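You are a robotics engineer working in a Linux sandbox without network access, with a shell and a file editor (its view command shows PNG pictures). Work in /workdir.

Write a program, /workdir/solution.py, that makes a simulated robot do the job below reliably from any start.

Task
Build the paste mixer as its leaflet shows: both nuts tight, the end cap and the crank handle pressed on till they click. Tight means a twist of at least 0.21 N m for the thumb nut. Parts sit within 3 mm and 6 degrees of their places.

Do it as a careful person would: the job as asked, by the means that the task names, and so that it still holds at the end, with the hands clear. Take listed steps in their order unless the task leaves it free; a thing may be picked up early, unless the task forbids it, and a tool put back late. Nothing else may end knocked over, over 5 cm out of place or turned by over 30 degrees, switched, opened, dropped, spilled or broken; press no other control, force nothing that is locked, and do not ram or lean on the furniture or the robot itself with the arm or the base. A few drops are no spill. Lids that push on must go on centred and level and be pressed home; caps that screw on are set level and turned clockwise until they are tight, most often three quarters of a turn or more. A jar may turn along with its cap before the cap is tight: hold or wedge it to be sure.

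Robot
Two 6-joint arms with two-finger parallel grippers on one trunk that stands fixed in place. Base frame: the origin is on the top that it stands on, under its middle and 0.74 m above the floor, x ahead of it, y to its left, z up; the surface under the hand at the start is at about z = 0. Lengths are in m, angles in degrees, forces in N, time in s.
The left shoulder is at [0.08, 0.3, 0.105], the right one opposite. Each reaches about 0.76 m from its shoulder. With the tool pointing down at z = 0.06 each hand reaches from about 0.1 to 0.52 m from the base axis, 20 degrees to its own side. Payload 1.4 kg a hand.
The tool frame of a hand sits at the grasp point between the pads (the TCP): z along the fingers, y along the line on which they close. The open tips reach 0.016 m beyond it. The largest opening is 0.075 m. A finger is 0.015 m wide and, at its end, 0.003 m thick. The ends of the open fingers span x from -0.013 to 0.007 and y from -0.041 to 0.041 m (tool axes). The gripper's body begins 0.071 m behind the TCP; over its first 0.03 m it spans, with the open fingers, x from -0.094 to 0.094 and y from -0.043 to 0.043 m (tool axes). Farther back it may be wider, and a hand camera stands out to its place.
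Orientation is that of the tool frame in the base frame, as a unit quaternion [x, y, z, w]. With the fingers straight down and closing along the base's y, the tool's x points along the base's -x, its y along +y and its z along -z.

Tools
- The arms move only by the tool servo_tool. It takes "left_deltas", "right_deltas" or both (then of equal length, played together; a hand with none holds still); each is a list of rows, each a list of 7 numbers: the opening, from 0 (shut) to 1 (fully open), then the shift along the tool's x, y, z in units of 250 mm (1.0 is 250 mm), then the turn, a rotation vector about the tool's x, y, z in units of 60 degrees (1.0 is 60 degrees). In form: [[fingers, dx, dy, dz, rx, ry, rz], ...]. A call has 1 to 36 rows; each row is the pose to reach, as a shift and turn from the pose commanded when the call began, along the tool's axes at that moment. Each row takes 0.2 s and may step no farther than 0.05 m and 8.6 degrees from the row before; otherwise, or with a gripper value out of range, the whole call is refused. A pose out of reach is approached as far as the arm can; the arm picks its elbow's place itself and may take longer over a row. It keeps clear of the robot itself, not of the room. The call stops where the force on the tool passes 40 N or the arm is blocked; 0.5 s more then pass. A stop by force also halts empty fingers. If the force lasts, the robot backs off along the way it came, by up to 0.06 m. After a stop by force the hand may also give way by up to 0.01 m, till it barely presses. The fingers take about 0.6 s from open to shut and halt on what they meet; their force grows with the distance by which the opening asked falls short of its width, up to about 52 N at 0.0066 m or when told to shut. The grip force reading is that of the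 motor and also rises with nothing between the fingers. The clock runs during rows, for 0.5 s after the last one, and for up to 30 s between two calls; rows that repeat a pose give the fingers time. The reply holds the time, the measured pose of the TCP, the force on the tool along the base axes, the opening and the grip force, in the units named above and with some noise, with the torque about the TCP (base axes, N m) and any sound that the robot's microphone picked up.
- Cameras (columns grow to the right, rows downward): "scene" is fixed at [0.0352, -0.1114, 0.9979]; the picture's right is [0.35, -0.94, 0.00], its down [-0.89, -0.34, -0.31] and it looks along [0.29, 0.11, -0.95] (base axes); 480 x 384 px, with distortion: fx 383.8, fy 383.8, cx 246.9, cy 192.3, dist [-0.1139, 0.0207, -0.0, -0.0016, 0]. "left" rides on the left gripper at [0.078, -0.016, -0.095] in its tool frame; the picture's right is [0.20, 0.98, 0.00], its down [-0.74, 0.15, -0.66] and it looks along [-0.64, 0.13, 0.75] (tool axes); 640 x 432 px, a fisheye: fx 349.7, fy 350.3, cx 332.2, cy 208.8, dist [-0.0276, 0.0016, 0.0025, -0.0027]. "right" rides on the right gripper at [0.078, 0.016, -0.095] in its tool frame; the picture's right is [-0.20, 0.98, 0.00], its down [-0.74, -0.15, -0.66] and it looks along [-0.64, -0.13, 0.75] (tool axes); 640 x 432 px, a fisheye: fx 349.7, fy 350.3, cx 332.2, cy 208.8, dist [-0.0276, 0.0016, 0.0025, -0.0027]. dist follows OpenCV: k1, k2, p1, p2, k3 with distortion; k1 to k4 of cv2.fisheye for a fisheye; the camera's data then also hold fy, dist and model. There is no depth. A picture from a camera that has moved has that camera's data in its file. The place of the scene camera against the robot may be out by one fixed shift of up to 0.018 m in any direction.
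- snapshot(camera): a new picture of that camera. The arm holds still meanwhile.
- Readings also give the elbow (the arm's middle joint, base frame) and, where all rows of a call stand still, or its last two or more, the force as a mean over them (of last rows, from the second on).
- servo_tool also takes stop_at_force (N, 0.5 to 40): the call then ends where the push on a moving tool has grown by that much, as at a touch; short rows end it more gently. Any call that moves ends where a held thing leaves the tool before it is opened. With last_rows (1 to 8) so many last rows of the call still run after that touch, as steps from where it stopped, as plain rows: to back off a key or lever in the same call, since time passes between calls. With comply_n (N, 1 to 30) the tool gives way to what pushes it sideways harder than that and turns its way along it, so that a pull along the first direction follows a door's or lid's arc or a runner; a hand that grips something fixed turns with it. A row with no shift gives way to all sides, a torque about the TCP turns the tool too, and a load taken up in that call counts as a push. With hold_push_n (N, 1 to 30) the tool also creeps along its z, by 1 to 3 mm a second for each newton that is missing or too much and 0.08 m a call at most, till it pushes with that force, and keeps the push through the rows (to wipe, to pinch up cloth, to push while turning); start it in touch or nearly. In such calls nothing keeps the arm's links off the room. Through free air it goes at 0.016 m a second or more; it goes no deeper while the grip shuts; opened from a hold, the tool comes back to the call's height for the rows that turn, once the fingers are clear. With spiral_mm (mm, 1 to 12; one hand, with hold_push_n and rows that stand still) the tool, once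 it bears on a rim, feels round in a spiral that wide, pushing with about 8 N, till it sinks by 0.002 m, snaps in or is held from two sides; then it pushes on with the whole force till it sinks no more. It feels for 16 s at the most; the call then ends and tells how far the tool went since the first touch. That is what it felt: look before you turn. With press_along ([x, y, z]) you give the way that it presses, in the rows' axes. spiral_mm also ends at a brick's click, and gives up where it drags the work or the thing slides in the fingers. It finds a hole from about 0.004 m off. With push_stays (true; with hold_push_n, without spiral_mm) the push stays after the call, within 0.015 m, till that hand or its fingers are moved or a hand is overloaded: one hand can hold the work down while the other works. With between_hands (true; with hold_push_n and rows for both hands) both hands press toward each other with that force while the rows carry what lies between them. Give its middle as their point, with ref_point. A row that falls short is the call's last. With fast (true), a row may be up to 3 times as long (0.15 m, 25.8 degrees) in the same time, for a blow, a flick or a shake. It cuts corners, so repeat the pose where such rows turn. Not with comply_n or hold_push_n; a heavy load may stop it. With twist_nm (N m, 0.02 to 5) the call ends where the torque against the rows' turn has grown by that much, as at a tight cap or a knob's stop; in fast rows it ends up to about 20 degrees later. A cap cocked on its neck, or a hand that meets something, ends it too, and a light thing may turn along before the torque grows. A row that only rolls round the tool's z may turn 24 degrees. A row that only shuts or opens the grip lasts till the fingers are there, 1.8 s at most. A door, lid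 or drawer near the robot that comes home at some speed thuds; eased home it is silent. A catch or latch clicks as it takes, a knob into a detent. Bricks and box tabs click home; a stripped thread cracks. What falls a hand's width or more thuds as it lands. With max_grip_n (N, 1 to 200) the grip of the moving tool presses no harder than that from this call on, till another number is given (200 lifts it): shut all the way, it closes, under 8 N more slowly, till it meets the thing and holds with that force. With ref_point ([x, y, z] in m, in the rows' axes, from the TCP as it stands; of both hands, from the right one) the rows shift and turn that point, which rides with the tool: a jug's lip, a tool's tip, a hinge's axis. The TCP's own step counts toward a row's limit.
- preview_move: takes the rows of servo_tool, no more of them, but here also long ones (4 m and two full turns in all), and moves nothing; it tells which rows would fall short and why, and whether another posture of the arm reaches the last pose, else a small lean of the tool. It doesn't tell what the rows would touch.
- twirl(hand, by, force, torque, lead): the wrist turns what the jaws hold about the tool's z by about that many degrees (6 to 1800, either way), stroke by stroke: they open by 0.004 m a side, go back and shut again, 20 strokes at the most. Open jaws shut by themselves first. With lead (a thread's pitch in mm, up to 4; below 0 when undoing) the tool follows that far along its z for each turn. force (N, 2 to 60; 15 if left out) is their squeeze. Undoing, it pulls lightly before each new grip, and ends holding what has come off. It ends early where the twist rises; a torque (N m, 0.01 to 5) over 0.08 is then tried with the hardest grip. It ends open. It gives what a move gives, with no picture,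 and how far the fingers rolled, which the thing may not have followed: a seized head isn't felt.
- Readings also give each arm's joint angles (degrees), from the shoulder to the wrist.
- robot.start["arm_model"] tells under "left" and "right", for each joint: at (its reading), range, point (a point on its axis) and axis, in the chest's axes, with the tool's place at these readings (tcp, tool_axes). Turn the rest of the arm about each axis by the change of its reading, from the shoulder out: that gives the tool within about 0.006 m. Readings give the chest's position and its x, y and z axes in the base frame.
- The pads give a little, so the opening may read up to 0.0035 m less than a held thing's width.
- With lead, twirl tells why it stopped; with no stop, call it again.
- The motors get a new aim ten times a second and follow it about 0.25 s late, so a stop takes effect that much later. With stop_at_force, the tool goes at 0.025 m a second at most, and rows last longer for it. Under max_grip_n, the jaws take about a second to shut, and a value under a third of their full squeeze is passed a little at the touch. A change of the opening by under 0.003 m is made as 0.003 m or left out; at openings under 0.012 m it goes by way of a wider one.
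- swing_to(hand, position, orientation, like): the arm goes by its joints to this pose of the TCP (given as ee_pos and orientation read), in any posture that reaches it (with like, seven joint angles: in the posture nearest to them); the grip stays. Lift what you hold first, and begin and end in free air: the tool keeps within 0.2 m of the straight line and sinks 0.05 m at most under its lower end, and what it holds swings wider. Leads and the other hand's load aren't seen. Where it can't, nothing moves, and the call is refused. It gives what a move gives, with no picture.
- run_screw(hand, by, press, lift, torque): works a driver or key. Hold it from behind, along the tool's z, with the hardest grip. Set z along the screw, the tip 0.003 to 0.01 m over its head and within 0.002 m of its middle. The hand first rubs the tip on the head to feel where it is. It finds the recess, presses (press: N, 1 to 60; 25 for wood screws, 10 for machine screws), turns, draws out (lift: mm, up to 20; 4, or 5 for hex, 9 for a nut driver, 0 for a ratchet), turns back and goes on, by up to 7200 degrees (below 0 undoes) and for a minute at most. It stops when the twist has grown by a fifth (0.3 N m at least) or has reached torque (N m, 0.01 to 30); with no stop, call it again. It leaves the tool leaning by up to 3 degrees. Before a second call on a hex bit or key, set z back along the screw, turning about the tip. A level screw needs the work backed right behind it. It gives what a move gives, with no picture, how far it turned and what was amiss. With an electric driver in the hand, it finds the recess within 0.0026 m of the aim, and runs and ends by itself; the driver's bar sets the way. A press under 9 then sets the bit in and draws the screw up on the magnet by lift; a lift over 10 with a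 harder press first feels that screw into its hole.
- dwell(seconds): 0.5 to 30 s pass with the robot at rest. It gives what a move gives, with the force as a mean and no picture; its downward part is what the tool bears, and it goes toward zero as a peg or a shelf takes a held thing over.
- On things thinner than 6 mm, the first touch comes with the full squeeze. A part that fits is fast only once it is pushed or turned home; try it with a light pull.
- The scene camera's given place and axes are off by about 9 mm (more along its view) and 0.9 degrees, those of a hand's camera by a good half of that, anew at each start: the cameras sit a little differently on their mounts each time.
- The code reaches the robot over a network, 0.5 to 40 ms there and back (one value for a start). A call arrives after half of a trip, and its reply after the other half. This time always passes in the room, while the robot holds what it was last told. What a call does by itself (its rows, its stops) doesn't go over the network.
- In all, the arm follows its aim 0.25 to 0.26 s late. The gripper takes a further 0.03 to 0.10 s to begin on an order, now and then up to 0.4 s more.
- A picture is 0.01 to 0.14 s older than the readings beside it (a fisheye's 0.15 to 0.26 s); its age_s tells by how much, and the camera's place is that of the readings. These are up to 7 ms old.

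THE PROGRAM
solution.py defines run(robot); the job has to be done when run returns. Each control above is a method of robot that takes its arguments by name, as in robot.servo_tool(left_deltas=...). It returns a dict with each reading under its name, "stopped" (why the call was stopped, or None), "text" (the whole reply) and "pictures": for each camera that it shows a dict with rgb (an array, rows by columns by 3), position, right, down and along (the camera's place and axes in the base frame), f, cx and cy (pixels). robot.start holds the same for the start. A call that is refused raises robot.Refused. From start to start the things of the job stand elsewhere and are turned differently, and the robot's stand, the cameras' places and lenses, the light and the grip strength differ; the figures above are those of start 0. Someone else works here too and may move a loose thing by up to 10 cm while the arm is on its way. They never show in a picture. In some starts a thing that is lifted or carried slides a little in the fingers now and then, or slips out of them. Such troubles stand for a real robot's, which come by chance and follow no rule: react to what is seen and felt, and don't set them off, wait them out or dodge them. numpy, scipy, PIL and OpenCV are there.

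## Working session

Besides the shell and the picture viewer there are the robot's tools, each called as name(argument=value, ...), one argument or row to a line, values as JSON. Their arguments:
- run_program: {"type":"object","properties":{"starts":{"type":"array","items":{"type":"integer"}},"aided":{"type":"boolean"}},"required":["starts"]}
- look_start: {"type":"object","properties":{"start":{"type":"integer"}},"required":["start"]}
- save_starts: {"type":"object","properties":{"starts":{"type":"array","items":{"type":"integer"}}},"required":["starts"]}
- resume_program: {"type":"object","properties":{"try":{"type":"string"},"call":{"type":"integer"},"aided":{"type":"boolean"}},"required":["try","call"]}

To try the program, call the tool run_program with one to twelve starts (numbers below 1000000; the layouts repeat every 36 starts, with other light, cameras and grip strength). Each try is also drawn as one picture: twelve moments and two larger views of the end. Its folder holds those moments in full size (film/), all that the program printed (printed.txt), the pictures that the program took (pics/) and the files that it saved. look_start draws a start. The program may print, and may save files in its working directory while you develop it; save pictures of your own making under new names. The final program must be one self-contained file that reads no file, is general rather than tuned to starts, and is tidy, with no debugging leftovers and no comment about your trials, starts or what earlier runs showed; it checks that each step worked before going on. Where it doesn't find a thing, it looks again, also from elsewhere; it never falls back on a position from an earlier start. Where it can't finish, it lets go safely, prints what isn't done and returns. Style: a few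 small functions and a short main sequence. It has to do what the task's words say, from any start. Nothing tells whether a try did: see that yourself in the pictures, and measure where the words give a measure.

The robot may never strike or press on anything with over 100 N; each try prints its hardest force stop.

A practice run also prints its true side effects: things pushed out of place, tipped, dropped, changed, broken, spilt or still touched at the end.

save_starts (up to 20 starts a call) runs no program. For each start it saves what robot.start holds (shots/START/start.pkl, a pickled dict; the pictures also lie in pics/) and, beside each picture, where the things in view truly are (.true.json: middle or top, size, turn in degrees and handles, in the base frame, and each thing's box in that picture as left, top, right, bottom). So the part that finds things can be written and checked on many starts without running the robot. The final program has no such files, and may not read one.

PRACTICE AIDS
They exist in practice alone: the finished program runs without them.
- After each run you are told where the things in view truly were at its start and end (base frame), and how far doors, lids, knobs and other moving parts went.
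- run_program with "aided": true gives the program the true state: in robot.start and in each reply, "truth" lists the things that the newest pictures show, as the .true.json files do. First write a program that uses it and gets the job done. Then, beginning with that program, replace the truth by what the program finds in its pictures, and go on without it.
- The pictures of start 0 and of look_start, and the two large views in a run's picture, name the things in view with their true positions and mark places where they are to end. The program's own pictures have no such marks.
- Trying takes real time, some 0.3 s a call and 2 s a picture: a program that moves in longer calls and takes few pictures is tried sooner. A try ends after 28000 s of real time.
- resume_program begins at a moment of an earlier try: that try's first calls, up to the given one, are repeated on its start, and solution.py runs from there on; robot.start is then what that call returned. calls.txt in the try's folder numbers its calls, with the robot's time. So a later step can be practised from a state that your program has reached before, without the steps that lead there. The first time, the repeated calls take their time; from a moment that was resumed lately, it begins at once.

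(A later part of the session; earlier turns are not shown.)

```bash
cd /workdir; cat src/35_kit.py src/40_belief.py src/50_vision.py; cat dev/bw.py dev/t5.py
```

```text
# ---------------------------------------------------------------- the kit and the hand, in mm

POST, PIN, BEARING, THROW = 104.0, 61.0, 18.4, 43.5


def pale(paint, z, *loops):
    """Only the top of a pale solid stands out against the table."""
    return [Solid(paint, [z[1] - 0.1, z[1]], *loops), Solid(GREY, [z[0], z[1] - 0.1], *loops)]


def tube(paint, z, diameter, bore):
    dark = tuple(c // 3 for c in paint)
    return [Solid(paint, z, disc(diameter)), Solid(dark, [z[1] - 0.05, z[1] + 0.05], disc(bore))]


ENDS = disc(11.3, POST), disc(11.3, -POST)
CRANK = np.vstack([rounded(66, 22, 10, 21)[:9], rounded(66, 22, 5, 21)[6:18], rounded(66, 22, 10, 21)[27:]])
SHAPES = {
    "base": [Solid(RED, [4, 16], rounded(250, 128, 1)), Solid(BLACK, [16, 23], disc(91.6), disc(80.8))]
    + [lathe(GLOSS, [16, 112, 113, 131], [10, 10, 8, 8], x) for x in (POST, -POST)],
    "deck": [Solid(RED, [0, 6], rounded(234, 54, 10), *ENDS, disc(24, BEARING), disc(24, -BEARING)),
             Solid(GLOSS, [6, 26], disc(8, PIN))],
    "cover": pale(WHITE, [0, 5], rounded(234, 44, 10), *ENDS, disc(19.3, PIN)),
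    "stand": [Solid(WOOD, [0, 62], box(110, 38))],
    "leaflet": [Solid(WHITE, [4, 7], box(420, 10)), Solid(PAPER, [7, 265], box(420, 2), shift=[[0, 0], [-3, 146]]),
                Solid(GLOSS, [0, 265], box(416, 192), scale=[[1, 1], [1, 0.02]], shift=[[0, 0], [96, 149]])],
    "bowl": [Glass(SHADE, [47.8, 48], disc(112.8), disc(106.4)), lathe(GLOSS, [0, 7, 18, 32, 46], [52, 78, 96, 108, 112])],
    "drive gear": [Solid(GREEN, [0, 10], cog(16, [(-3.2, 2), (0, 1.75), (2.5, 0.65)])), Solid(GREEN, [10, 49], disc(18)),
                   Solid(GREY, [49, 59], box(10, 10)), Solid(GLOSS, [59, 69], disc(7))],
    "long sleeve": tube(BLACK, [0, 56], 20, 11.2),
    "crank": [Solid(BLACK, [0, 10], CRANK, box(10.7, 10.7)), Solid(GLOSS, [10, 30], disc(8, THROW))],
    "short sleeve": tube(BLUE, [0, 30], 20, 11.2),
    "beater": [Solid(BLACK, [56, 64], disc(30)), Solid(BLACK, [50, 56], disc(22.6)), Solid(GLOSS, [64, 83], box(8, 8)),
               lathe(GLOSS, [0, 4, 22, 27, 50], [12, 20, 20, 5, 5])],
    "small gear": pale(IVORY, [0, 10], cog(12, [(-3.3, 2.2), (0, 1.75), (2.5, 0.7)]))
    + pale(IVORY, [10, 19], disc(19.7), box(8.8, 8.8)),
    "nut": tube(BRASS, [4, 14], 29.5, 8) + [Solid(GLOSS, [0, 4], disc(16))],
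    "handle": [lathe(WOOD, [0, 8, 27, 30], [14, 21.4, 22, 15])],
    "cap": [lathe(YELLOW, [0, 12.5, 14], [18, 18, 15])],
    "bush": [Solid(BRASS, [7.9, 8], disc(18), disc(9)), Solid(BRONZE, [0, 7.9], disc(18))],
}
WALL = [Solid(GLOSS, [0, 900], box(200, 1600, 100))]
FINGER = np.array([[-66, -76, 8, 3.6, 22], [-48, -59.1, 8.2, 2.75, 19], [-30, -45.3, 8.1, 1.9, 12.6],
                   [-13, -29.8, 8, 0.9, 6.4], [2, -16.2, 7.4, 0, 5.1], [14.5, -5.1, 7.6, 0, 2.6], [15.7, -3.8, 7.3, 0, 2.2]])
PALM = [Solid(GLOSS, [-100, -66], rounded(104, 90, 10, -42)), Solid(GLOSS, [-200, -100], disc(70, -44))]


def finger(side):
    """FINGER lists, by z in the tool frame, the back and front edges, the inner face and the thickness."""
    return [Solid(paint, z, box(20, 20) + [10, 10 * side], scale=[(front - back) / 20, thick / 20], shift=[back, side * face])
            for paint, (z, back, front, face, thick) in ((BLACK, FINGER[1:].T), (GLOSS, FINGER[:2].T))]


def lying(middle, height, tilt=90):
    return pose([0, 0, height * MM], turn(1, tilt * DEG)) @ rise(-middle * MM)


FRAMEWORK = ("base", "deck", "cover")
PAIRS = ("long sleeve", "short sleeve", "beater", "small gear", "nut")
ROUND = ("bowl", "long sleeve", "short sleeve", "beater", "nut", "handle", "cap", "bush")
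GEARS = ("drive gear", "small gear")
SQUARES = {"drive gear": (Solid(GREY, [49, 59], box(10, 10)), 4), "small gear": (Solid(GREY, [18.9, 19], box(8.8, 8.8)), 3),
           "beater": (Solid(GREY, [64, 83], box(8, 8)), 6)}
FAINT = {"small gear": 0.75, "bowl": 0.75, "bush": 0.84}
RESTS = {name: [pose()] for name in SHAPES} | {
    "deck": [pose(), rise(12 * MM)], "cover": [pose(), rise(12 * MM)], "crank": [pose([-21 * MM, 0, 0])],
    "beater": [lying(58, 15, 83)], "handle": [lying(15, 11)], "long sleeve": [pose(), lying(28, 10)],
    "short sleeve": [pose(), lying(15, 10)], "cap": [pose(), lying(7, 9)], "drive gear": [pose(), lying(10, 24.6, 111)]}
# ---------------------------------------------------------------- what is believed about the scene

class Frame:
    """A pose on a parent frame, whose error is a part of the filter's state."""

    def __init__(self, parent, local, sigma):
        self.world, self.parent, self.local = parent.world, parent, local
        self.index = self.world.enrol(self, sigma)

    @property
    def pose(self):
        return self.parent.pose @ self.local

    def motion(self):
        """How the filter's state moves this frame, as a twist in the base frame."""
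        J = self.parent.motion()
        J[:, self.index] += adjoint(self.pose)
        return J

    def correct(self, error):
        self.local = self.local @ from_twist(error)

    def against(self, other):
        """How the filter's state moves this frame against another, in its own axes."""
        return adjoint(inv(self.pose)) @ (self.motion() - other.motion())

    def doubt(self, other):
        H = self.against(other)
        return H @ self.world.P @ H.T

    def attach(self, parent):
        H, P = self.against(parent), self.world.P
        self.parent, self.local = parent, inv(parent.pose) @ self.pose
        P[self.index] = H @ P
        P[:, self.index] = P @ H.T

    def recast(self, T):
        """Names another pose of the same rigid thing as the frame."""
        A, P = adjoint(inv(T) @ self.pose), self.world.P
        self.local = inv(self.parent.pose) @ T
        P[self.index] = A @ P[self.index]
        P[:, self.index] = P[:, self.index] @ A.T

    def loosen(self, sigma, axes=None, keep=1.0):
        """Adds doubt, given along and about the axes of a pose (its own by default)."""
        P, A = self.world.P, np.eye(6) if axes is None else adjoint(inv(self.pose) @ axes)
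        P[self.index] *= keep
        P[:, self.index] *= keep
        P[self.index, self.index] += A * sigma**2 @ A.T

    def put(self, parent, T, sigma, axes=None):
        self.parent, self.local = parent, inv(parent.pose) @ T
        self.loosen(sigma, axes, keep=0.0)

    def tie(self, other, T, sigma, axes=None):
        """Takes in that this frame is at the pose T, which moves with the other frame."""
        axes = self.pose if axes is None else axes
        error = to_twist(inv(axes) @ T @ inv(self.pose) @ axes)
        self.world.update(adjoint(inv(axes) @ self.pose) @ self.against(other), np.diag(sigma**-2), error / sigma**2)


class Joints(Frame):
    """The arm's chain: each joint has an unknown offset and sags by an unknown amount."""

    def __init__(self, parent):
        super().__init__(parent, np.eye(4), np.r_[np.radians([0.6, 0.7, 0.9, 2, 2, 2.5]), 0, 0.04, 0.05, 0.15, 0.2, 0])
        self.errors, self.reading = np.zeros((2, 6)), np.zeros(6)

    def bend(self, q):
        return self.errors[0] + self.errors[1] * levers(q)

    def correct(self, error):
        self.errors = self.errors + error.reshape(2, 6)
        points, axes, self.local = chain(self.reading + self.bend(self.reading))
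        twists = np.c_[np.cross(points, axes), axes].T
        self.twists = np.c_[twists, twists * levers(self.reading)]

    def motion(self):
        J = self.parent.motion()
        J[:, self.index] += adjoint(self.parent.pose) @ self.twists
        return J


class Body(Frame):
    """A frame with a shape."""

    def __init__(self, parent, name, solids, known=False):
        super().__init__(parent, np.eye(4), np.zeros(6))
        self.name, self.solids, self.known, self.fitted, self.trusted = name, solids, known, False, False
        low, high = np.min([s.low for s in solids], 0), np.max([s.high for s in solids], 0)
        self.middle, self.size = (low + high) / 2, high - low
        self.world.bodies.append(self)

    @property
    def centre(self):
        return moved(self.pose, self.middle)[0]


class World:
    """The base frame, and the Kalman filter over the errors of all frames in it."""

    pose, clicks, area = np.eye(4), 0, True

    def __init__(self):
        self.world, self.P, self.frames, self.bodies, self.arms = self, np.zeros((0, 0)), [], [], []

    def enrol(self, frame, sigma):
        index = slice(len(self.P), len(self.P) + len(sigma))
        self.P = np.pad(self.P, (0, len(sigma)))
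        self.P[index, index] = np.diag(sigma**2)
        self.frames.append(frame)
        return index

    def motion(self):
        return np.zeros((6, len(self.P)))

    def update(self, H, information, pull):
        PH = self.P @ H.T
        gain = PH @ inv(np.eye(len(H)) + information @ H @ PH)
        self.P -= gain @ information @ PH.T
        self.P = (self.P + self.P.T) / 2
        for frame in self.frames:
            frame.correct(gain[frame.index] @ pull)

    def all(self, name):
        return [body for body in self.bodies if body.name == name]

    def now(self):
        """Returns to the arms' present readings after older pictures have been gone through."""
        for arm in self.arms:
            arm.assume(arm.reading, arm.width)

    def saved(self):
        return self.P.copy(), [dict(vars(frame)) for frame in self.frames]

    def restore(self, saved):
        self.P = saved[0].copy()
        for frame, state in zip(self.frames, saved[1]):
            vars(frame).update(state)


class Rig:
    """Where an arm's hand, fingers and camera truly are, given its readings."""

    WANDER = spread(0.5, 0.18)

    def __init__(self, world, side):
        self.world, self.side, self.sign = world, side, 1 if side == "left" else -1
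        self.root = pose([0.06, 0.3 * self.sign, 0.105])
        self.foot = Frame(world, self.root, spread([8, 3, 2.5], [0.25, 0.9, 0.1]))
        self.joints = Joints(self.foot)
        self.hand = Body(self.joints, "hand", PALM, known=True)
        self.hand.loosen(self.WANDER)
        self.camera = Frame(self.hand, MOUNT[side], spread([3, 3.5, 5], 0.4))
        self.fingers = [Body(self.hand, "finger", finger(side), known=True) for side in (1, -1)]
        world.arms.append(self)

    def assume(self, reading, width):
        keep = np.exp(-norm(reading - self.joints.reading) / (60 * DEG))
        self.joints.reading = reading
        self.joints.correct(np.zeros(12))
        self.hand.local = from_twist(keep * to_twist(self.hand.local))
        self.hand.loosen(self.WANDER * np.sqrt(1 - keep**2), keep=keep)
        for body, side in zip(self.fingers, (1, -1)):
            body.local = pose([0, side * width / 2, 0])

    def pose_at(self, q):
        return self.foot.pose @ forward(q + self.joints.bend(q)) @ self.hand.local

    def reading_for(self, T):
        q = inverse(inv(self.foot.pose) @ T @ inv(self.hand.local))
        return q - self.joints.bend(q - self.joints.errors[0])
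# ---------------------------------------------------------------- seeing

OPPONENT = np.float32([[0.15, 0.15, 0.15], [1, -1, 0], [0.45, 0.45, -0.9]])


def tone(rgb):
    """Brightness, redness and yellowness on a log scale, where light and colour cast only add a constant."""
    return np.log(np.float32(rgb) + 12) @ OPPONENT.T


def sample(image, pixels):
    return cv2.remap(image, np.float32(pixels), None, cv2.INTER_LINEAR, borderMode=cv2.BORDER_REPLICATE)


def likeness(seen, expected):
    """1 where a step in tone is the expected one, 0 where there is none, below 0 where it is the reverse."""
    dot = lambda a, b: np.einsum("...c,...c->...", a, b)
    return 2 * dot(seen, expected) / (dot(seen, seen) + dot(expected, expected))


class View:
    """A picture of a hand camera, with the arm's readings at that time."""

    def __init__(self, arm, picture):
        self.arm, self.reading, self.width = arm, arm.reading, arm.width
        self.focal, self.axis = np.array([picture["f"], picture["fy"]]), np.array([picture["cx"], picture["cy"]])
        self.lens = np.r_[picture["dist"][::-1], 1]
        self.rgb = np.ascontiguousarray(picture["rgb"], np.uint8)
        self.soft = cv2.GaussianBlur(self.rgb, (0, 0), 0.8)
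        self.clear = np.uint8(self.shows(np.indices(self.rgb.shape[1::-1]).T)).copy()
        for body in arm.fingers:
            points = np.vstack([solid.points for solid in body.solids])
            pixels = np.int32(self.project(moved(inv(arm.camera.local) @ body.local, points)))
            for z in np.arange(-0.06, 0.02, 0.01):
                cv2.fillConvexPoly(self.clear, cv2.convexHull(pixels[np.abs(points[:, 2] - z) < 0.009]), 0)
        rail = np.c_[np.full(9, 0.01), np.linspace(-0.08, 0.08, 9), np.full(9, -0.055)]
        rail = self.project(moved(inv(arm.camera.local), rail))
        cv2.fillPoly(self.clear, [np.int32(np.vstack([rail, rail[::-1] + [0, 300]]))], 0)
        self.clear = cv2.erode(self.clear, np.ones((9, 9)))
        self.gain = np.float32(GREY / (np.median(self.rgb[self.clear > 0][::50], 0) + 1))

    def tones(self, pixels):
        return tone(sample(self.soft, pixels) * self.gain)

    def recall(self):
        self.arm.assume(self.reading, self.width)
        return self.arm.camera.pose

    def project(self, points):
        out = np.hypot(points[..., 0], points[..., 1]) + 1e-12
        angle = np.arctan2(out, points[..., 2])
        bent = angle * np.polyval(self.lens, np.minimum(angle, 1.3) ** 2)
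        return points[..., :2] * (bent / out)[..., None] * self.focal + self.axis

    def shows(self, pixels, border=5):
        inside = (pixels > border) & (pixels < np.array(self.rgb.shape[1::-1]) - border)
        return inside.all(-1) & (norm((pixels - self.axis) / self.focal, axis=-1) < 0.98)


class Outline:
    """The edges of a body that a view ought to show, each with the step in tone across it."""

    def __init__(self, view, body, solids=None):
        camera, T = view.recall(), body.pose
        self.view, self.body, self.base = view, body, inv(camera) @ T
        solids = [solid for solid in solids or body.solids if solid.paint]
        pieces = [solid.outline(inv(self.base)[:3, 3]) for solid in solids]
        points, tangents, normals = (np.vstack(a) for a in zip(*pieces))
        paints = np.repeat([solid.paint for solid in solids], [len(p[0]) for p in pieces], 0)
        pixels, ahead, beside = (view.project(moved(self.base, points + d)) for d in (0, tangents, 0.1 * MM * normals))
        clear, behind = backdrop(body.world, camera[:3, 3], moved(T, points + 0.6 * MM * normals))
        steps = tone(paints) - tone(behind)
        keep = clear & view.shows(pixels) & (norm(steps, axis=1) > 0.1)
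        across = unit((ahead - pixels)[:, ::-1] * [1, -1])
        across *= np.sign(np.sum(across * (beside - pixels), 1, keepdims=True))
        self.points, self.across, self.steps = points[keep], across[keep], steps[keep]
        self.lengths = np.minimum(norm(ahead - pixels, axis=1), 6)[keep]
        self.length = self.lengths.sum()

    def placed(self, twist):
        """The points' pixels once the body has moved by a twist, and how they follow a further one."""
        twists = twist + np.vstack([np.zeros(6), 1e-5 * np.eye(6)])
        pixels = self.view.project(moved(self.base @ from_twist(twists), self.points))
        return pixels[0], (pixels[1:] - pixels[0]) / 1e-5

    def search(self, doubt):
        """The best of many poses within the doubt, found by narrowing in on the good ones."""
        values, vectors = np.linalg.eigh(doubt)
        root = (vectors * np.sqrt(np.abs(values))).T
        some = np.searchsorted(np.cumsum(self.lengths), (np.arange(90) + 0.5) / 90 * self.length)
        best, scatter = np.zeros(6), 2.25 * np.eye(6)
        for _ in range(8):
            pixels, J = self.placed(best @ root)
            pixels, J, across = pixels[some], np.tensordot(root, J[:, some], 1), self.across[some]
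            slide = np.einsum("knc,nc->nk", J, across)
            reach = np.sqrt(np.mean(np.sum(slide @ scatter * slide, 1)))
            if reach < 1.2:
                break
            tries = RANDOM.multivariate_normal(np.zeros(6), scatter, 300)
            at, apart = pixels + np.tensordot(tries, J, 1), np.clip(reach / 3, 1.5, 12) * across
            seen = self.view.tones(at - apart) - self.view.tones(at + apart)
            scores = likeness(seen, self.steps[some]).mean(1) - 0.004 * np.sum((best + tries) ** 2, 1)
            good = tries[np.argsort(-scores)[:24]]
            best, scatter = best + good[:8].mean(0), np.cov(good.T) + 0.02 * scatter
        return best @ root

    def edges(self, pixels, reach):
        """How far out from each pixel its edge lies, and whether there is one."""
        offsets = np.arange(-reach - 3, reach + 3.1, 0.5)
        colours = sample(self.view.rgb, pixels[:, None] + offsets[:, None] * self.across[:, None]) * self.view.gain
        tones = tone(gaussian_filter1d(colours, 1.2, axis=1))
        steps = tones[:, 3:-9] - tones[:, 9:-3]
        strength = np.einsum("nkc,nc->nk", steps, unit(self.steps))
        rows, peak = np.arange(len(pixels)), (strength * (1 - 0.3 * (offsets[6:-6] / reach) ** 2)).argmax(1)
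        window = colours[rows[:, None], peak[:, None] + np.arange(13)] @ OPPONENT.T
        profile = np.einsum("nkc,nc->nk", window, window[:, -4:].mean(1) - window[:, :4].mean(1))
        slope = np.maximum(gaussian_filter1d(profile, 1, axis=1, order=1), 0) ** 2 + 1e-9
        out = offsets[peak] + slope @ np.arange(13) / slope.sum(1) / 2 + 0.4 * norm(self.steps[:, 1:], axis=1)
        return out, (likeness(steps[rows, peak], self.steps) > 0.3) & (np.abs(out) < reach)

    def fit(self, doubt):
        """Lays the outline on the picture's edges and returns the share of it that found one."""
        if self.length < 25:
            return 0.0
        self.twist = self.search(doubt)
        for reach in (4, 3, 2.5):
            pixels, J = self.placed(self.twist)
            out, found = self.edges(pixels, reach)
            A = np.einsum("knc,nc->nk", J, self.across)
            wanted = out + A @ self.twist
            for _ in range(3):
                weights = found * self.lengths / (1 + (out / (reach / 4)) ** 2) ** 2 * 60 / (self.length + 150)
                swell = weights / (weights.sum() + 0.35**-2)
                B = (A - swell @ A).T * weights
                self.information, self.pull = B @ A, B @ wanted
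                self.twist = np.linalg.solve(np.eye(6) + doubt @ self.information, doubt @ self.pull)
                out = wanted - A @ self.twist
                self.swell = swell @ out
                out -= swell @ out
        self.good, self.out = found & (np.abs(out) < 1.0), out
        return self.lengths @ self.good / self.length


def backdrop(world, eye, points, ignore=()):
    """Whether the eye sees each point, and the paint of what lies behind it."""
    (front, depth), paint = np.full((2, len(points)), np.inf), np.tile(GREY, (len(points), 1))
    rays = unit(points - eye)
    for body in world.bodies:
        if body.known and body not in ignore:
            to_body = inv(body.pose)
            origin = moved(to_body, eye)[0]
            toward = (body.middle - origin) @ to_body[:3, :3]
            near = np.flatnonzero(toward @ toward - np.maximum(rays @ toward, 0) ** 2 < body.size @ body.size / 4)
            for solid in body.solids if len(near) else []:
                hit = solid.hit(origin, moved(to_body, points[near]))
                front[near], first = np.minimum(front[near], hit), hit < depth[near]
                if solid.paint:
                    depth[near[first]], paint[near[first]] = hit[first], solid.paint
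    return (1 - front) * norm(points - eye, axis=1) < 4 * MM, paint


def match(view, body, least=0.5):
    """Corrects the belief by how the view shows the body. Returns the outline's matched share and its length."""
    outline = Outline(view, body)
    share = outline.fit(body.doubt(view.arm.camera)) / FAINT.get(body.name, 1)
    if share > least:
        trust = 0.02 if body.name == "bowl" else 1
        body.world.update(body.against(view.arm.camera), trust * outline.information, trust * outline.pull)
    return share, outline.length


def pooled(matches):
    """The matched share of several outlines together."""
    share, length = np.reshape(matches, (-1, 2)).T
    return share @ length / (length.sum() + 1)


def track(view, bodies, jolts, axes=None, enough=0.5):
    """Matches bodies where frames may have had jolts; these are believed only if they halve a large misfit."""
    world = view.arm.world
    before = world.saved()
    calm = pooled([match(view, body) for body in bodies])
    best = calm, world.saved()
    for _ in range(2 * (calm < enough)):
        world.restore(before)
        for scale in (1, 0.25):
            for frame, jolt in jolts.items():
                frame.loosen(scale * jolt, axes)
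            share = pooled([match(view, body, 0.35) for body in bodies])
        if min(share, 1) > max(best[0], (1 + calm) / 2):
            note("  jolt", bodies[0].name, "%.2f -> %.2f" % (best[0], share))  #DEV
            best = share, world.saved()
    world.restore(best[1])
    return best[0]
import sys,re;sys.path.insert(0,'/workdir/dev')
from sh import *
import sh
sh.note=lambda *a:None
def tops(kind='TOP'):
    for run in sorted(glob.glob('/workdir/runs/027*')):
        L=open(run+'/out.txt').read().splitlines()
        for i,l in enumerate(L):
            m=re.match(r'\[(\d+)\] TOP (\S+) (\d+) (\d+) \| err \[(.*)\]',l)
            if not m:continue
            c=int(m[1])
            if kind=='FITTED':c=int(re.match(r'\[(\d+)\]',[x for x in L[:i] if 'FITTED' in x][-1])[1])
            w,v=state(run,c);base,bowl=w.all('base')[0],w.all('bowl')[0]
            true=-np.array(m[5].split(),float)*MM*[1,1,0]
            yield run[-2:]+':'+m[1],int(m[3]),w,v,base,bowl,true
        sh._S.clear()
if __name__=='__main__':
    rows=[]
    for n,sl,w,v,base,bowl,true in tops():
        s=match(v,base)[0]
        r,a=np.meshgrid(np.arange(48,62,.2)*MM,np.arange(0,360,.5)*DEG,indexing='ij')
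        p=np.dstack([r*np.cos(a),r*np.sin(a),0*r+.063])+true
        im=np.ascontiguousarray(sample(v.rgb,v.project(moved(inv(v.recall())@base.pose,p)))[:,:,::-1]);im=np.uint8(255*np.clip(im/200,0,1)**.7);im[43,::12]=(0,255,0)
        cv2.putText(im,'%s %d %.2f'%(n,sl,s),(3,66),0,.4,(0,255,255));rows.append(im)
    mont(rows,2,'view/m.png')
import sys;sys.path.insert(0,'/workdir/dev')
from bw import *
for n,sl,w,v,base,bowl,true in tops():
    match(v,base);out=[]
    bowl.put(base,base.pose@rise(.016),spread([3,3,0],0))
    for k in range(2):
        o=Outline(v,bowl);s=o.fit(bowl.doubt(v.arm.camera));w.update(bowl.against(v.arm.camera),o.information,o.pull)
        out+=[round(s,2),(bowl.local[:2,3]-true[:2])/MM]
        bowl.loosen(spread([1,1,0],0))
    ang=np.radians(np.arange(0,360,4));ring=np.c_[np.cos(ang),np.sin(ang),0*ang]
    sh_=np.dstack(np.meshgrid(*2*[np.arange(-8,8.1,.25)],63)).reshape(-1,1,3)*MM
    px=v.project(moved(inv(v.recall())@base.pose,sh_+54.7*MM*ring));ok=sample(v.clear,px).min(0)>0
    d=v.tones(px)[:,ok,0].mean(1)
    print(n,sl,true[:2]/MM,*out,'dark',(sh_[d.argmin(),0,:2]-true[:2])/MM,ok.mean().round(2))
```

```bash
cd /workdir; cat dev/e7.py; python3 dev/t5.py 2>&1 | tail -40; cat src/10_math.py | grep -n "^def\|^[A-Z]"; cat dev/hooks.py
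```

```text
_fb=fit_bowl
def fit_bowl(bowl,seat):
    global WALL_ANGLE
    for k,WALL_ANGLE in enumerate(np.roll([11,15,19],int(bowl.centre[1]*1e5))):
        note('ANGLE',WALL_ANGLE)
        _fb(bowl,seat)
        arm=min(bowl.world.arms,key=lambda a:norm(a.hand.pose[:3,3]-bowl.centre))
        for d,a,b in [[(.2,0,10)],[(.15,0,15)],[(.2,10,25)]][k]:
            for v in views_of(arm,bowl.centre,d,1,[bowl],steepest=a,flattest=b):
                T=bowl.local;bowl.local=seat.local;note('TOP',d,a,b,err(bowl));bowl.local=T
36:268 0 [1. 1.] 0.55 [ 0.12 -0.46] 0.54 [ 0.13 -0.47] dark [-0.5  -0.25] 0.57
36:371 10 [2.  0.9] 0.42 [-1.27 -0.95] 0.45 [-1.23 -0.96] dark [-1.75 -1.9 ] 0.63
37:244 0 [-0.1  1. ] 0.51 [ 1.19 -0.08] 0.51 [ 1.21 -0.08] dark [-0.15  0.25] 0.54
37:420 0 [-2.9 -1.2] 0.44 [ 0.74 -0.27] 0.45 [ 0.76 -0.18] dark [-0.35 -0.05] 0.57
37:518 10 [-2.9 -1.2] 0.49 [ 0.65 -1.05] 0.51 [-0.11 -1.47] dark [ 7.4 -6.8] 0.57
38:298 0 [-1.  2.] 0.5 [-0.57 -0.16] 0.56 [-0.48 -0.09] dark [-0.5   0.75] 0.56
38:521 0 [-2.  2.] 0.41 [-0.11 -1.06] 0.41 [-0.19 -0.99] dark [-0.5  0. ] 0.59
38:604 10 [ 1. -2.] 0.49 [1.4  0.23] 0.51 [1.49 0.25] dark [1.75 0.5 ] 0.61
39:279 0 [-1. -3.] 0.45 [ 0.13 -0.12] 0.46 [ 0.02 -0.27] dark [-0.25 -0.75] 0.58
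39:412 10 [1. 1.] 0.55 [-0.42 -0.54] 0.52 [-0.4  -0.54] dark [-1.  -0.5] 0.63
48:369 0 [1. 0.] 0.48 [ 0.89 -0.56] 0.45 [ 1.   -0.37] dark [0.5 0. ] 0.61
48:469 10 [ 3.1 -1.9] 0.55 [-0.78 -0.21] 0.54 [-0.69 -0.25] dark [-0.6   0.65] 0.71
49:262 0 [ 2. -3.] 0.39 [-0.18  0.7 ] 0.41 [-0.37  0.64] dark [0.5 0.5] 0.57
49:360 10 [1. 1.] 0.47 [ 0.39 -0.85] 0.46 [ 0.47 -0.89] dark [ 0.25 -0.5 ] 0.68
50:372 0 [-0.7  3.1] 0.47 [0.68 0.37] 0.5 [0.75 0.36] dark [-0.3  0.4] 0.59
50:469 10 [-2.   0.2] 0.49 [0.97 0.04] 0.5 [0.92 0.02] dark [0.5  1.05] 0.56
54:305 0 [-1. -2.] 0.43 [-0.27  0.29] 0.51 [0.07 0.55] dark [-0.5  0. ] 0.56
54:486 0 [2. 3.] 0.51 [-1.33 -0.08] 0.54 [-1.32 -0.04] dark [-1.25  0.25] 0.6
54:633 0 [0. 4.] 0.51 [ 0.35 -0.11] 0.52 [ 0.34 -0.09] dark [-0.5  0. ] 0.56
54:820 0 [1. 4.] 0.6 [-0.33  0.82] 0.53 [-0.38  0.71] dark [-0.5  0.5] 0.57
54:1041 0 [1. 2.] 0.41 [-0.29  0.35] 0.45 [-0.24  0.41] dark [-0.25  0.75] 0.58
54:1177 0 [ 2. -0.] 0.42 [-0.65  0.38] 0.49 [-0.2   0.83] dark [-1.    0.25] 0.57
3:def turn(axis, angle):
13:def pose(place=(0, 0, 0), axes=np.eye(3)):
19:def spin(angle, axis=2):
23:def rise(height):
27:def from_twist(twist):
31:def to_twist(T):
35:def adjoint(T):
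40:def moved(T, points):
44:def unit(v):
48:def heading(v):
52:def wrapped(angle, period):
56:def spread(mm, degrees):


# ---- dev hooks
import pickle, time, base64, zlib, io, traceback
np.set_printoptions(precision=1, suppress=True, linewidth=200, legacy='1.25')
class D: f=None; calls=0; t=0; shots=[]; world=None; truth={}; t0=time.time(); robot=None
def show(T): return to_twist(T)*np.r_[[1e3]*3,[1/DEG]*3]
def note(*a):
    if D.f is None: D.f=open('out.txt','w')
    print('[%d]'%D.calls,' '.join(' '.join(str(x) for x in a).split()),file=D.f,flush=True)
class Spy:
    def __init__(s,r): s.r=r; s.start=r.start; s.Refused=r.Refused
    def __getattr__(s,name):
        def call(**kw):
            o=getattr(s.r,name)(**kw); D.calls+=1; D.t=o.get('t',D.t)
            ex=[(k,v) for k,v in o.items() if 'reach' in k or 'sound' in k or 'heard' in k or 'micro' in k]
            if 'click' in o.get('text','') or 'thud' in o.get('text','') or 'crack' in o.get('text',''): ex=ex or o['text'][-200:]
            if o.get('stopped') or ex: note('  !!',name,str(o.get('stopped'))[:110],ex or '')
            if time.time()-D.t0>LIMIT: note('LIMIT'); raise KeyboardInterrupt
            if o.get('truth'): D.truth=o['truth']
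            return o
        return call
class Pk(pickle.Pickler):
    def persistent_id(s,o):
        if isinstance(o,Spy): return 'robot'
        if isinstance(o,type) and globals().get(o.__name__) is o and o.__name__!='Rotation': return 'class '+o.__name__
        if isinstance(o,View): return 'none'
        if isinstance(o,list):
            for k,v in SHAPES.items():
                if o is v: return 'shape '+k
class Upk(pickle.Unpickler):
    def persistent_load(s,p):
        return D.robot if p=='robot' else None if p=='none' else SHAPES[p[6:]] if p[:5]=='shape' else globals()[p[6:]]
_sinit=Solid.__init__
Solid.__getstate__=lambda s:s.args
_SC={}
def _sset(s,st):
    key=pickle.dumps(st)
    if key not in _SC: _sinit(s,*st[0],**st[1]); _SC[key]=vars(s)
    vars(s).update(_SC[key])
Solid.__setstate__=_sset
def dumps(w): b=io.BytesIO(); Pk(b).dump(w); return zlib.compress(b.getvalue(),1)
def loads(b):
    w=Upk(io.BytesIO(zlib.decompress(b))).load()
    for a in w.arms: vars(a).setdefault('blocked',[])
    for a in w.bodies: vars(a).setdefault('trusted',False)
    return w
def checkpoint(world,k,name):
    note('=== STEP',k,name,'t %.0f real %.0f cpu %.0f'%(D.t,time.time()-D.t0,time.process_time()))
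    open('cp%02d.bin'%k,'wb').write(dumps(world))
    if k>=STOP: raise KeyboardInterrupt
def resume(world):
    if not RESUME: return -1
    w=loads(base64.b64decode(RESUME[1])); vars(world).update(vars(w)); world.world=world
    for f in world.frames:
        f.world=world
        if f.parent is w: f.parent=world
    for a in world.arms:
        a.adrift=getattr(a,'adrift',False)
        if a.side+'_ee_pos' in D.robot.start: a.read(D.robot.start)
    D.calls=RESUME[2]
    return RESUME[0]
_vi=View.__init__
def _vinit(s,arm,picture):
    _vi(s,arm,picture); s.call=D.calls
    if D.robot: D.shots.append((D.calls,arm.side,{k:v for k,v in picture.items() if k!='rgb'},dumps(arm.world)))
View.__init__=_vinit
_run=run
def run(robot):
    D.robot=Spy(robot); D.t0=time.time()
    try: _run(D.robot)
    except KeyboardInterrupt: pass
    except Exception: note(traceback.format_exc()); raise
    finally:
        note('END t %.0f real %.0f cpu %.0f'%(D.t,time.time()-D.t0,time.process_time())); pickle.dump(D.shots,open('shots.pkl','wb')); pickle.dump(D.plays,open('plays.pkl','wb'))
NAMES={'mixer base':'base','mixer bowl':'bowl','gear deck':'deck','gear cover':'cover','crank arm':'crank','thumb nut':'nut','crank handle':'handle','end cap':'cap'}
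def err(part):
    """belief minus truth, in the mixer base's axes"""
    if not D.truth: return ''
    base=part.world.all('base')[0]
    for t in D.truth:
        if t['name'] in('mixer base','base'): D.base=pose([*t['centre'][:2],0],turn(2,(t['yaw']%180-180)*DEG))
    c=[t for t in D.truth if NAMES.get(t['name'],t['name'])==part.name]
    if not c or not hasattr(D,'base'): return '| -'
    me=moved(inv(base.pose),part.centre)[0];d=lambda t:me-moved(inv(D.base),np.array(t['centre']))[0]
    t=min(c,key=lambda t:norm(d(t)));R=(inv(base.pose)@part.pose)[:3,:3]
    s='| err %s tilt %.0f/%d'%(d(t)/MM,np.arccos(min(R[2,2],1))/DEG,t['tilt'])
    if part.name not in ROUND or part.name=='beater': s+=' dyaw %.0f'%(wrapped(heading(R[:,0])-t['yaw']*DEG+heading(D.base[:3,0]),np.pi/2)/DEG)
    return s
D.plays=[]
_play=Arm.play
def _p(s,path,**o):
    r=_play(s,path,**o);D.plays.append((D.calls,s.side,inverse(s.aim),s.reading,np.r_[s.reply[s.side+'_force'],s.reply[s.side+'_moment']],r,s.reply['text']));return r
Arm.play=_p
```

```bash
cd /workdir; cat dev/ed.py; cat src/55_find.py | sed -n 1,161p
```

```text
def sub(f,a,b,n=1):
    import glob
    p=glob.glob('/workdir/src/%s*'%f)[0] if '/' not in f else f;s=open(p).read()
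    assert s.count(a)>=1,(f,a[:60]);assert n!=1 or s.count(a)==1,(f,'many',a[:60])
    open(p,'w').write(s.replace(a,b))
# ---------------------------------------------------------------- finding things

CELL = 2.5 * MM
MAP_X, MAP_Y = np.arange(-0.06, 0.7, CELL), np.arange(-0.7, 0.96, CELL)


def top_view(views, height):
    """The views' tones on a level plane, against those of the bare table."""
    total, weights = np.zeros((len(MAP_X), len(MAP_Y), 3), np.float32), 1e-3
    coarse = np.dstack(np.meshgrid(MAP_X[::4] + 1.5 * CELL, MAP_Y[::4] + 1.5 * CELL, height, indexing="ij"))
    fine = lambda grid: cv2.resize(np.float32(grid), total.shape[1::-1])
    for view in views:
        points = moved(inv(view.recall()), coarse)
        pixels = fine(view.project(points))
        weight = (sample(view.clear, pixels) * fine(norm(points, axis=-1) ** -6))[..., None]
        total, weights = total + weight * view.tones(pixels), weights + weight
    plan = (total + 1e-3 * tone(GREY)) / weights - tone(GREY)
    table = cv2.medianBlur(np.uint8(np.clip(128 + 200 * plan[::4, ::4], 0, 255)), 15)
    return plan - np.clip(fine(table) - 128, [-80, -12, -12], [80, 12, 12]).astype(np.float32) / 200


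def footprint(solids, T):
    """A filter that answers to the solids' shape, seen from above, on a ground of another colour."""
    reach = max(norm(moved(T, solid.points)[:, :2], axis=1).max() for solid in solids) + 15 * MM
    grid = np.arange(-round(reach / CELL), round(reach / CELL) + 1) * CELL
    points = moved(inv(T), np.dstack(np.meshgrid(grid, grid, 0, indexing="ij")).reshape(-1, 3))
    hits = np.min([solid.hit(moved(inv(T), 5 * UP)[0], points) for solid in solids], 0)
    inside = np.float32(np.isfinite(hits)).reshape(len(grid), -1)
    around = cv2.dilate(inside, np.ones((9, 9))) - cv2.dilate(inside, np.ones((3, 3)))
    return inside / inside.sum() - around / around.sum()


def guesses(body, views, near=None):
    """Poses on the table where the body's colour and size fit, the best first."""
    main, found = body.solids[0], []
    allowed = body.world.area if near is None else np.hypot(MAP_X[:, None] - near[0], MAP_Y - near[1]) < 0.2
    for rest in RESTS[body.name]:
        middle, tall = pivot(body, rest)[2, 3], rest[2, 2] * np.ptp(main.z)
        plans = [top_view(views, middle + share * tall) for share in ((-0.35, 0.35) if tall > 25 * MM else (0,))]
        colour = np.maximum(likeness(plans, tone(main.paint) - tone(GREY)).min(0), 0) ** 3 * ~taken(body)
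        symmetric = not lies(rest) and body.name in ROUND + GEARS
        step = np.clip(6 * MM / body.size[0] * 2, 4 * DEG, 20 * DEG)
        poses = spin(np.arange(0, step if symmetric else np.pi, step)) @ rest
        alike = [solid for solid in body.solids if solid.paint == main.paint]
        answers = np.array([cv2.filter2D(colour, -1, footprint(alike, T), borderType=cv2.BORDER_CONSTANT) for T in poses])
        best = answers.max(0)
        for i, j in np.argwhere((best == cv2.dilate(best, np.ones((15, 15)))) & (best > 0.08) & allowed):
            found.append((best[i, j], pose([MAP_X[i], MAP_Y[j], 0]) @ poses[answers[:, i, j].argmax()]))
    return [T for _, T in sorted(found, key=lambda f: -f[0])]


def taken(body):
    """Where other things stand on the map."""
    mask = np.zeros((len(MAP_X), len(MAP_Y)), np.uint8)
    for other in body.world.bodies:
        if other.known and other is not body and other.parent is body.world:
            points = moved(other.pose, other.solids[0].points)[:, 1::-1]
            cv2.fillConvexPoly(mask, cv2.convexHull(np.int32((points - [MAP_Y[0], MAP_X[0]]) / CELL + 0.5)), 1)
    return cv2.dilate(mask, np.ones((3, 3))) > 0


def lies(T):
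    return abs(T[2, 2]) < 0.7


def pivot(body, T):
    """A level frame in the middle of the body's main solid."""
    return pose(moved(T, (body.solids[0].low + body.solids[0].high) / 2)[0])


def lookalikes(body, T):
    """The poses that differ from this one only in small features."""
    count = 12 if lies(T) else 1 + (body.name in ("deck", "cover", "crank"))
    return pivot(body, T) @ spin(np.arange(count) * 2 * np.pi / count) @ inv(pivot(body, T)) @ T


def lay(body, T, mm, degrees):
    """Supposes that the body rests on the table, within so much of this pose."""
    if body.name in ROUND and not lies(T):
        degrees = 0
    height, tilt = (6, 3) if body.name in ("deck", "cover") else (0.3, 0.8) if lies(T) else (0.05, 0.03)
    body.put(body.world, T, spread([mm, mm, height], [tilt, tilt, degrees]), pivot(body, T))
    body.known = True


def best_views(body, views, count):
    """The views that show most of the body."""
    def worth(view):
        points = moved(inv(view.recall()) @ body.pose, body.solids[0].points[::7])
        return np.mean(sample(view.clear, view.project(points)[None])[0] / norm(points, axis=1))
    return [view for view in sorted(views, key=worth, reverse=True)[:count] if worth(view) > 0.3]


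def gleam(view, body):
    """How uneven the picture is where the body's bare steel should be; 1 where that cannot be seen."""
    camera = view.recall()
    points = moved(body.pose, np.vstack([solid.points for solid in body.solids if not solid.paint]))
    points = points[::len(points) // 150 + 1]
    pixels = view.project(moved(inv(camera), points))[None]
    seen = backdrop(body.world, camera[:3, 3], points, [body])[0] & (sample(view.clear, pixels)[0] > 0)
    odd = (view.tones(pixels)[0] - tone(backdrop(body.world, camera[:3, 3], points)[1]))[seen]
    return np.median(norm(odd - np.median(odd, 0), axis=1)) if seen.mean() > 0.5 else 1.0


def trial(body, T, views):
    """How well the body fits the views near this pose, and the fitted pose. The belief stays as it was."""
    saved = body.world.saved()
    lay(body, T, 4, np.clip(0.4 / body.size[0], 3, 10))
    views = best_views(body, views, 4)
    first = [match(view, body, 0.35)[0] for view in views[:3]]
    score = 0.0
    if max(first, default=0) > 0.4:
        lay(body, body.pose, 0.7, 2)
        score = pooled([match(view, body) for view in views])
        if body.name in ("deck", "beater"):
            score *= min(1, *(gleam(view, body) / 0.05 for view in views)) ** 0.2
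        if body.name == "cap" and lies(T):
            score *= 0.8
    T = body.pose
    body.world.restore(saved)
    return score, T


def locate(body, views, near=None):
    """Searches the views for a body on the table, and returns how well it matched. A poor match is only suspected."""
    body.known, best, found = False, 0.0, body.pose
    for guess in guesses(body, views, near)[:8]:
        if best < 0.8 or norm(pivot(body, guess) - pivot(body, found)) < 25 * MM:
            score, T = trial(body, guess, views)
            others = [trial(body, U, views) for U in lookalikes(body, T if score > 0.3 else guess)[1:] if score > 0.3 or lies(T)]
            best, found = max((best, found), (score, T), *others, key=lambda result: result[0])
    note("locate", body.name, round(best, 2), None if found is None else (found[:3, 3] / MM, lies(found)))  #DEV
    lay(body, found, 2, 3)
    body.known = best > 0.6
    for view in best_views(body, views, 6 * body.known):
        match(view, body)
    return best * body.known


def tell_apart(twins, views):
    """Locates two parts that look alike in either order, and keeps the better outcome."""
    world = twins[0].world
    before, outcomes = world.saved(), []
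    for order in (twins, twins[::-1]):
        world.restore(before)
        outcomes.append((sum(locate(body, views) for body in order), world.saved()))
    world.restore(max(outcomes, key=lambda outcome: outcome[0])[1])


def sight_square(view, part):
    """Tells how the square of a gear or beater is turned, by the edges in the picture that run along its own."""
    square, count = SQUARES[part.name]
    options, scores = part.pose @ spin(np.arange(count) * np.pi / 2 / count), np.r_[0.08, np.zeros(count - 1)]
    for k, T in enumerate(inv(view.recall()) @ options):
        seen = np.einsum("nij,nj->ni", square.faces, inv(T)[:3, 3] - square.points).max(1) > 0
        at, ahead = (view.project(moved(T, (square.points + d)[seen])) for d in (0, square.tangents))
        run, around = 1.5 * unit(ahead - at), at + np.indices((3, 3)).reshape(2, -1).T[:, None] - 1
        across, along = (norm(view.tones(around + d) - view.tones(around - d), axis=-1) for d in (run[:, ::-1] * [1, -1], run))
        scores[k] += np.mean((across - along) / (across + along + 0.05), 1).max()
    note("  square", ["%.2f" % s for s in scores], "CHANGED" * bool(scores.argmax()))  #DEV
    part.recast(options[scores.argmax()])
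```

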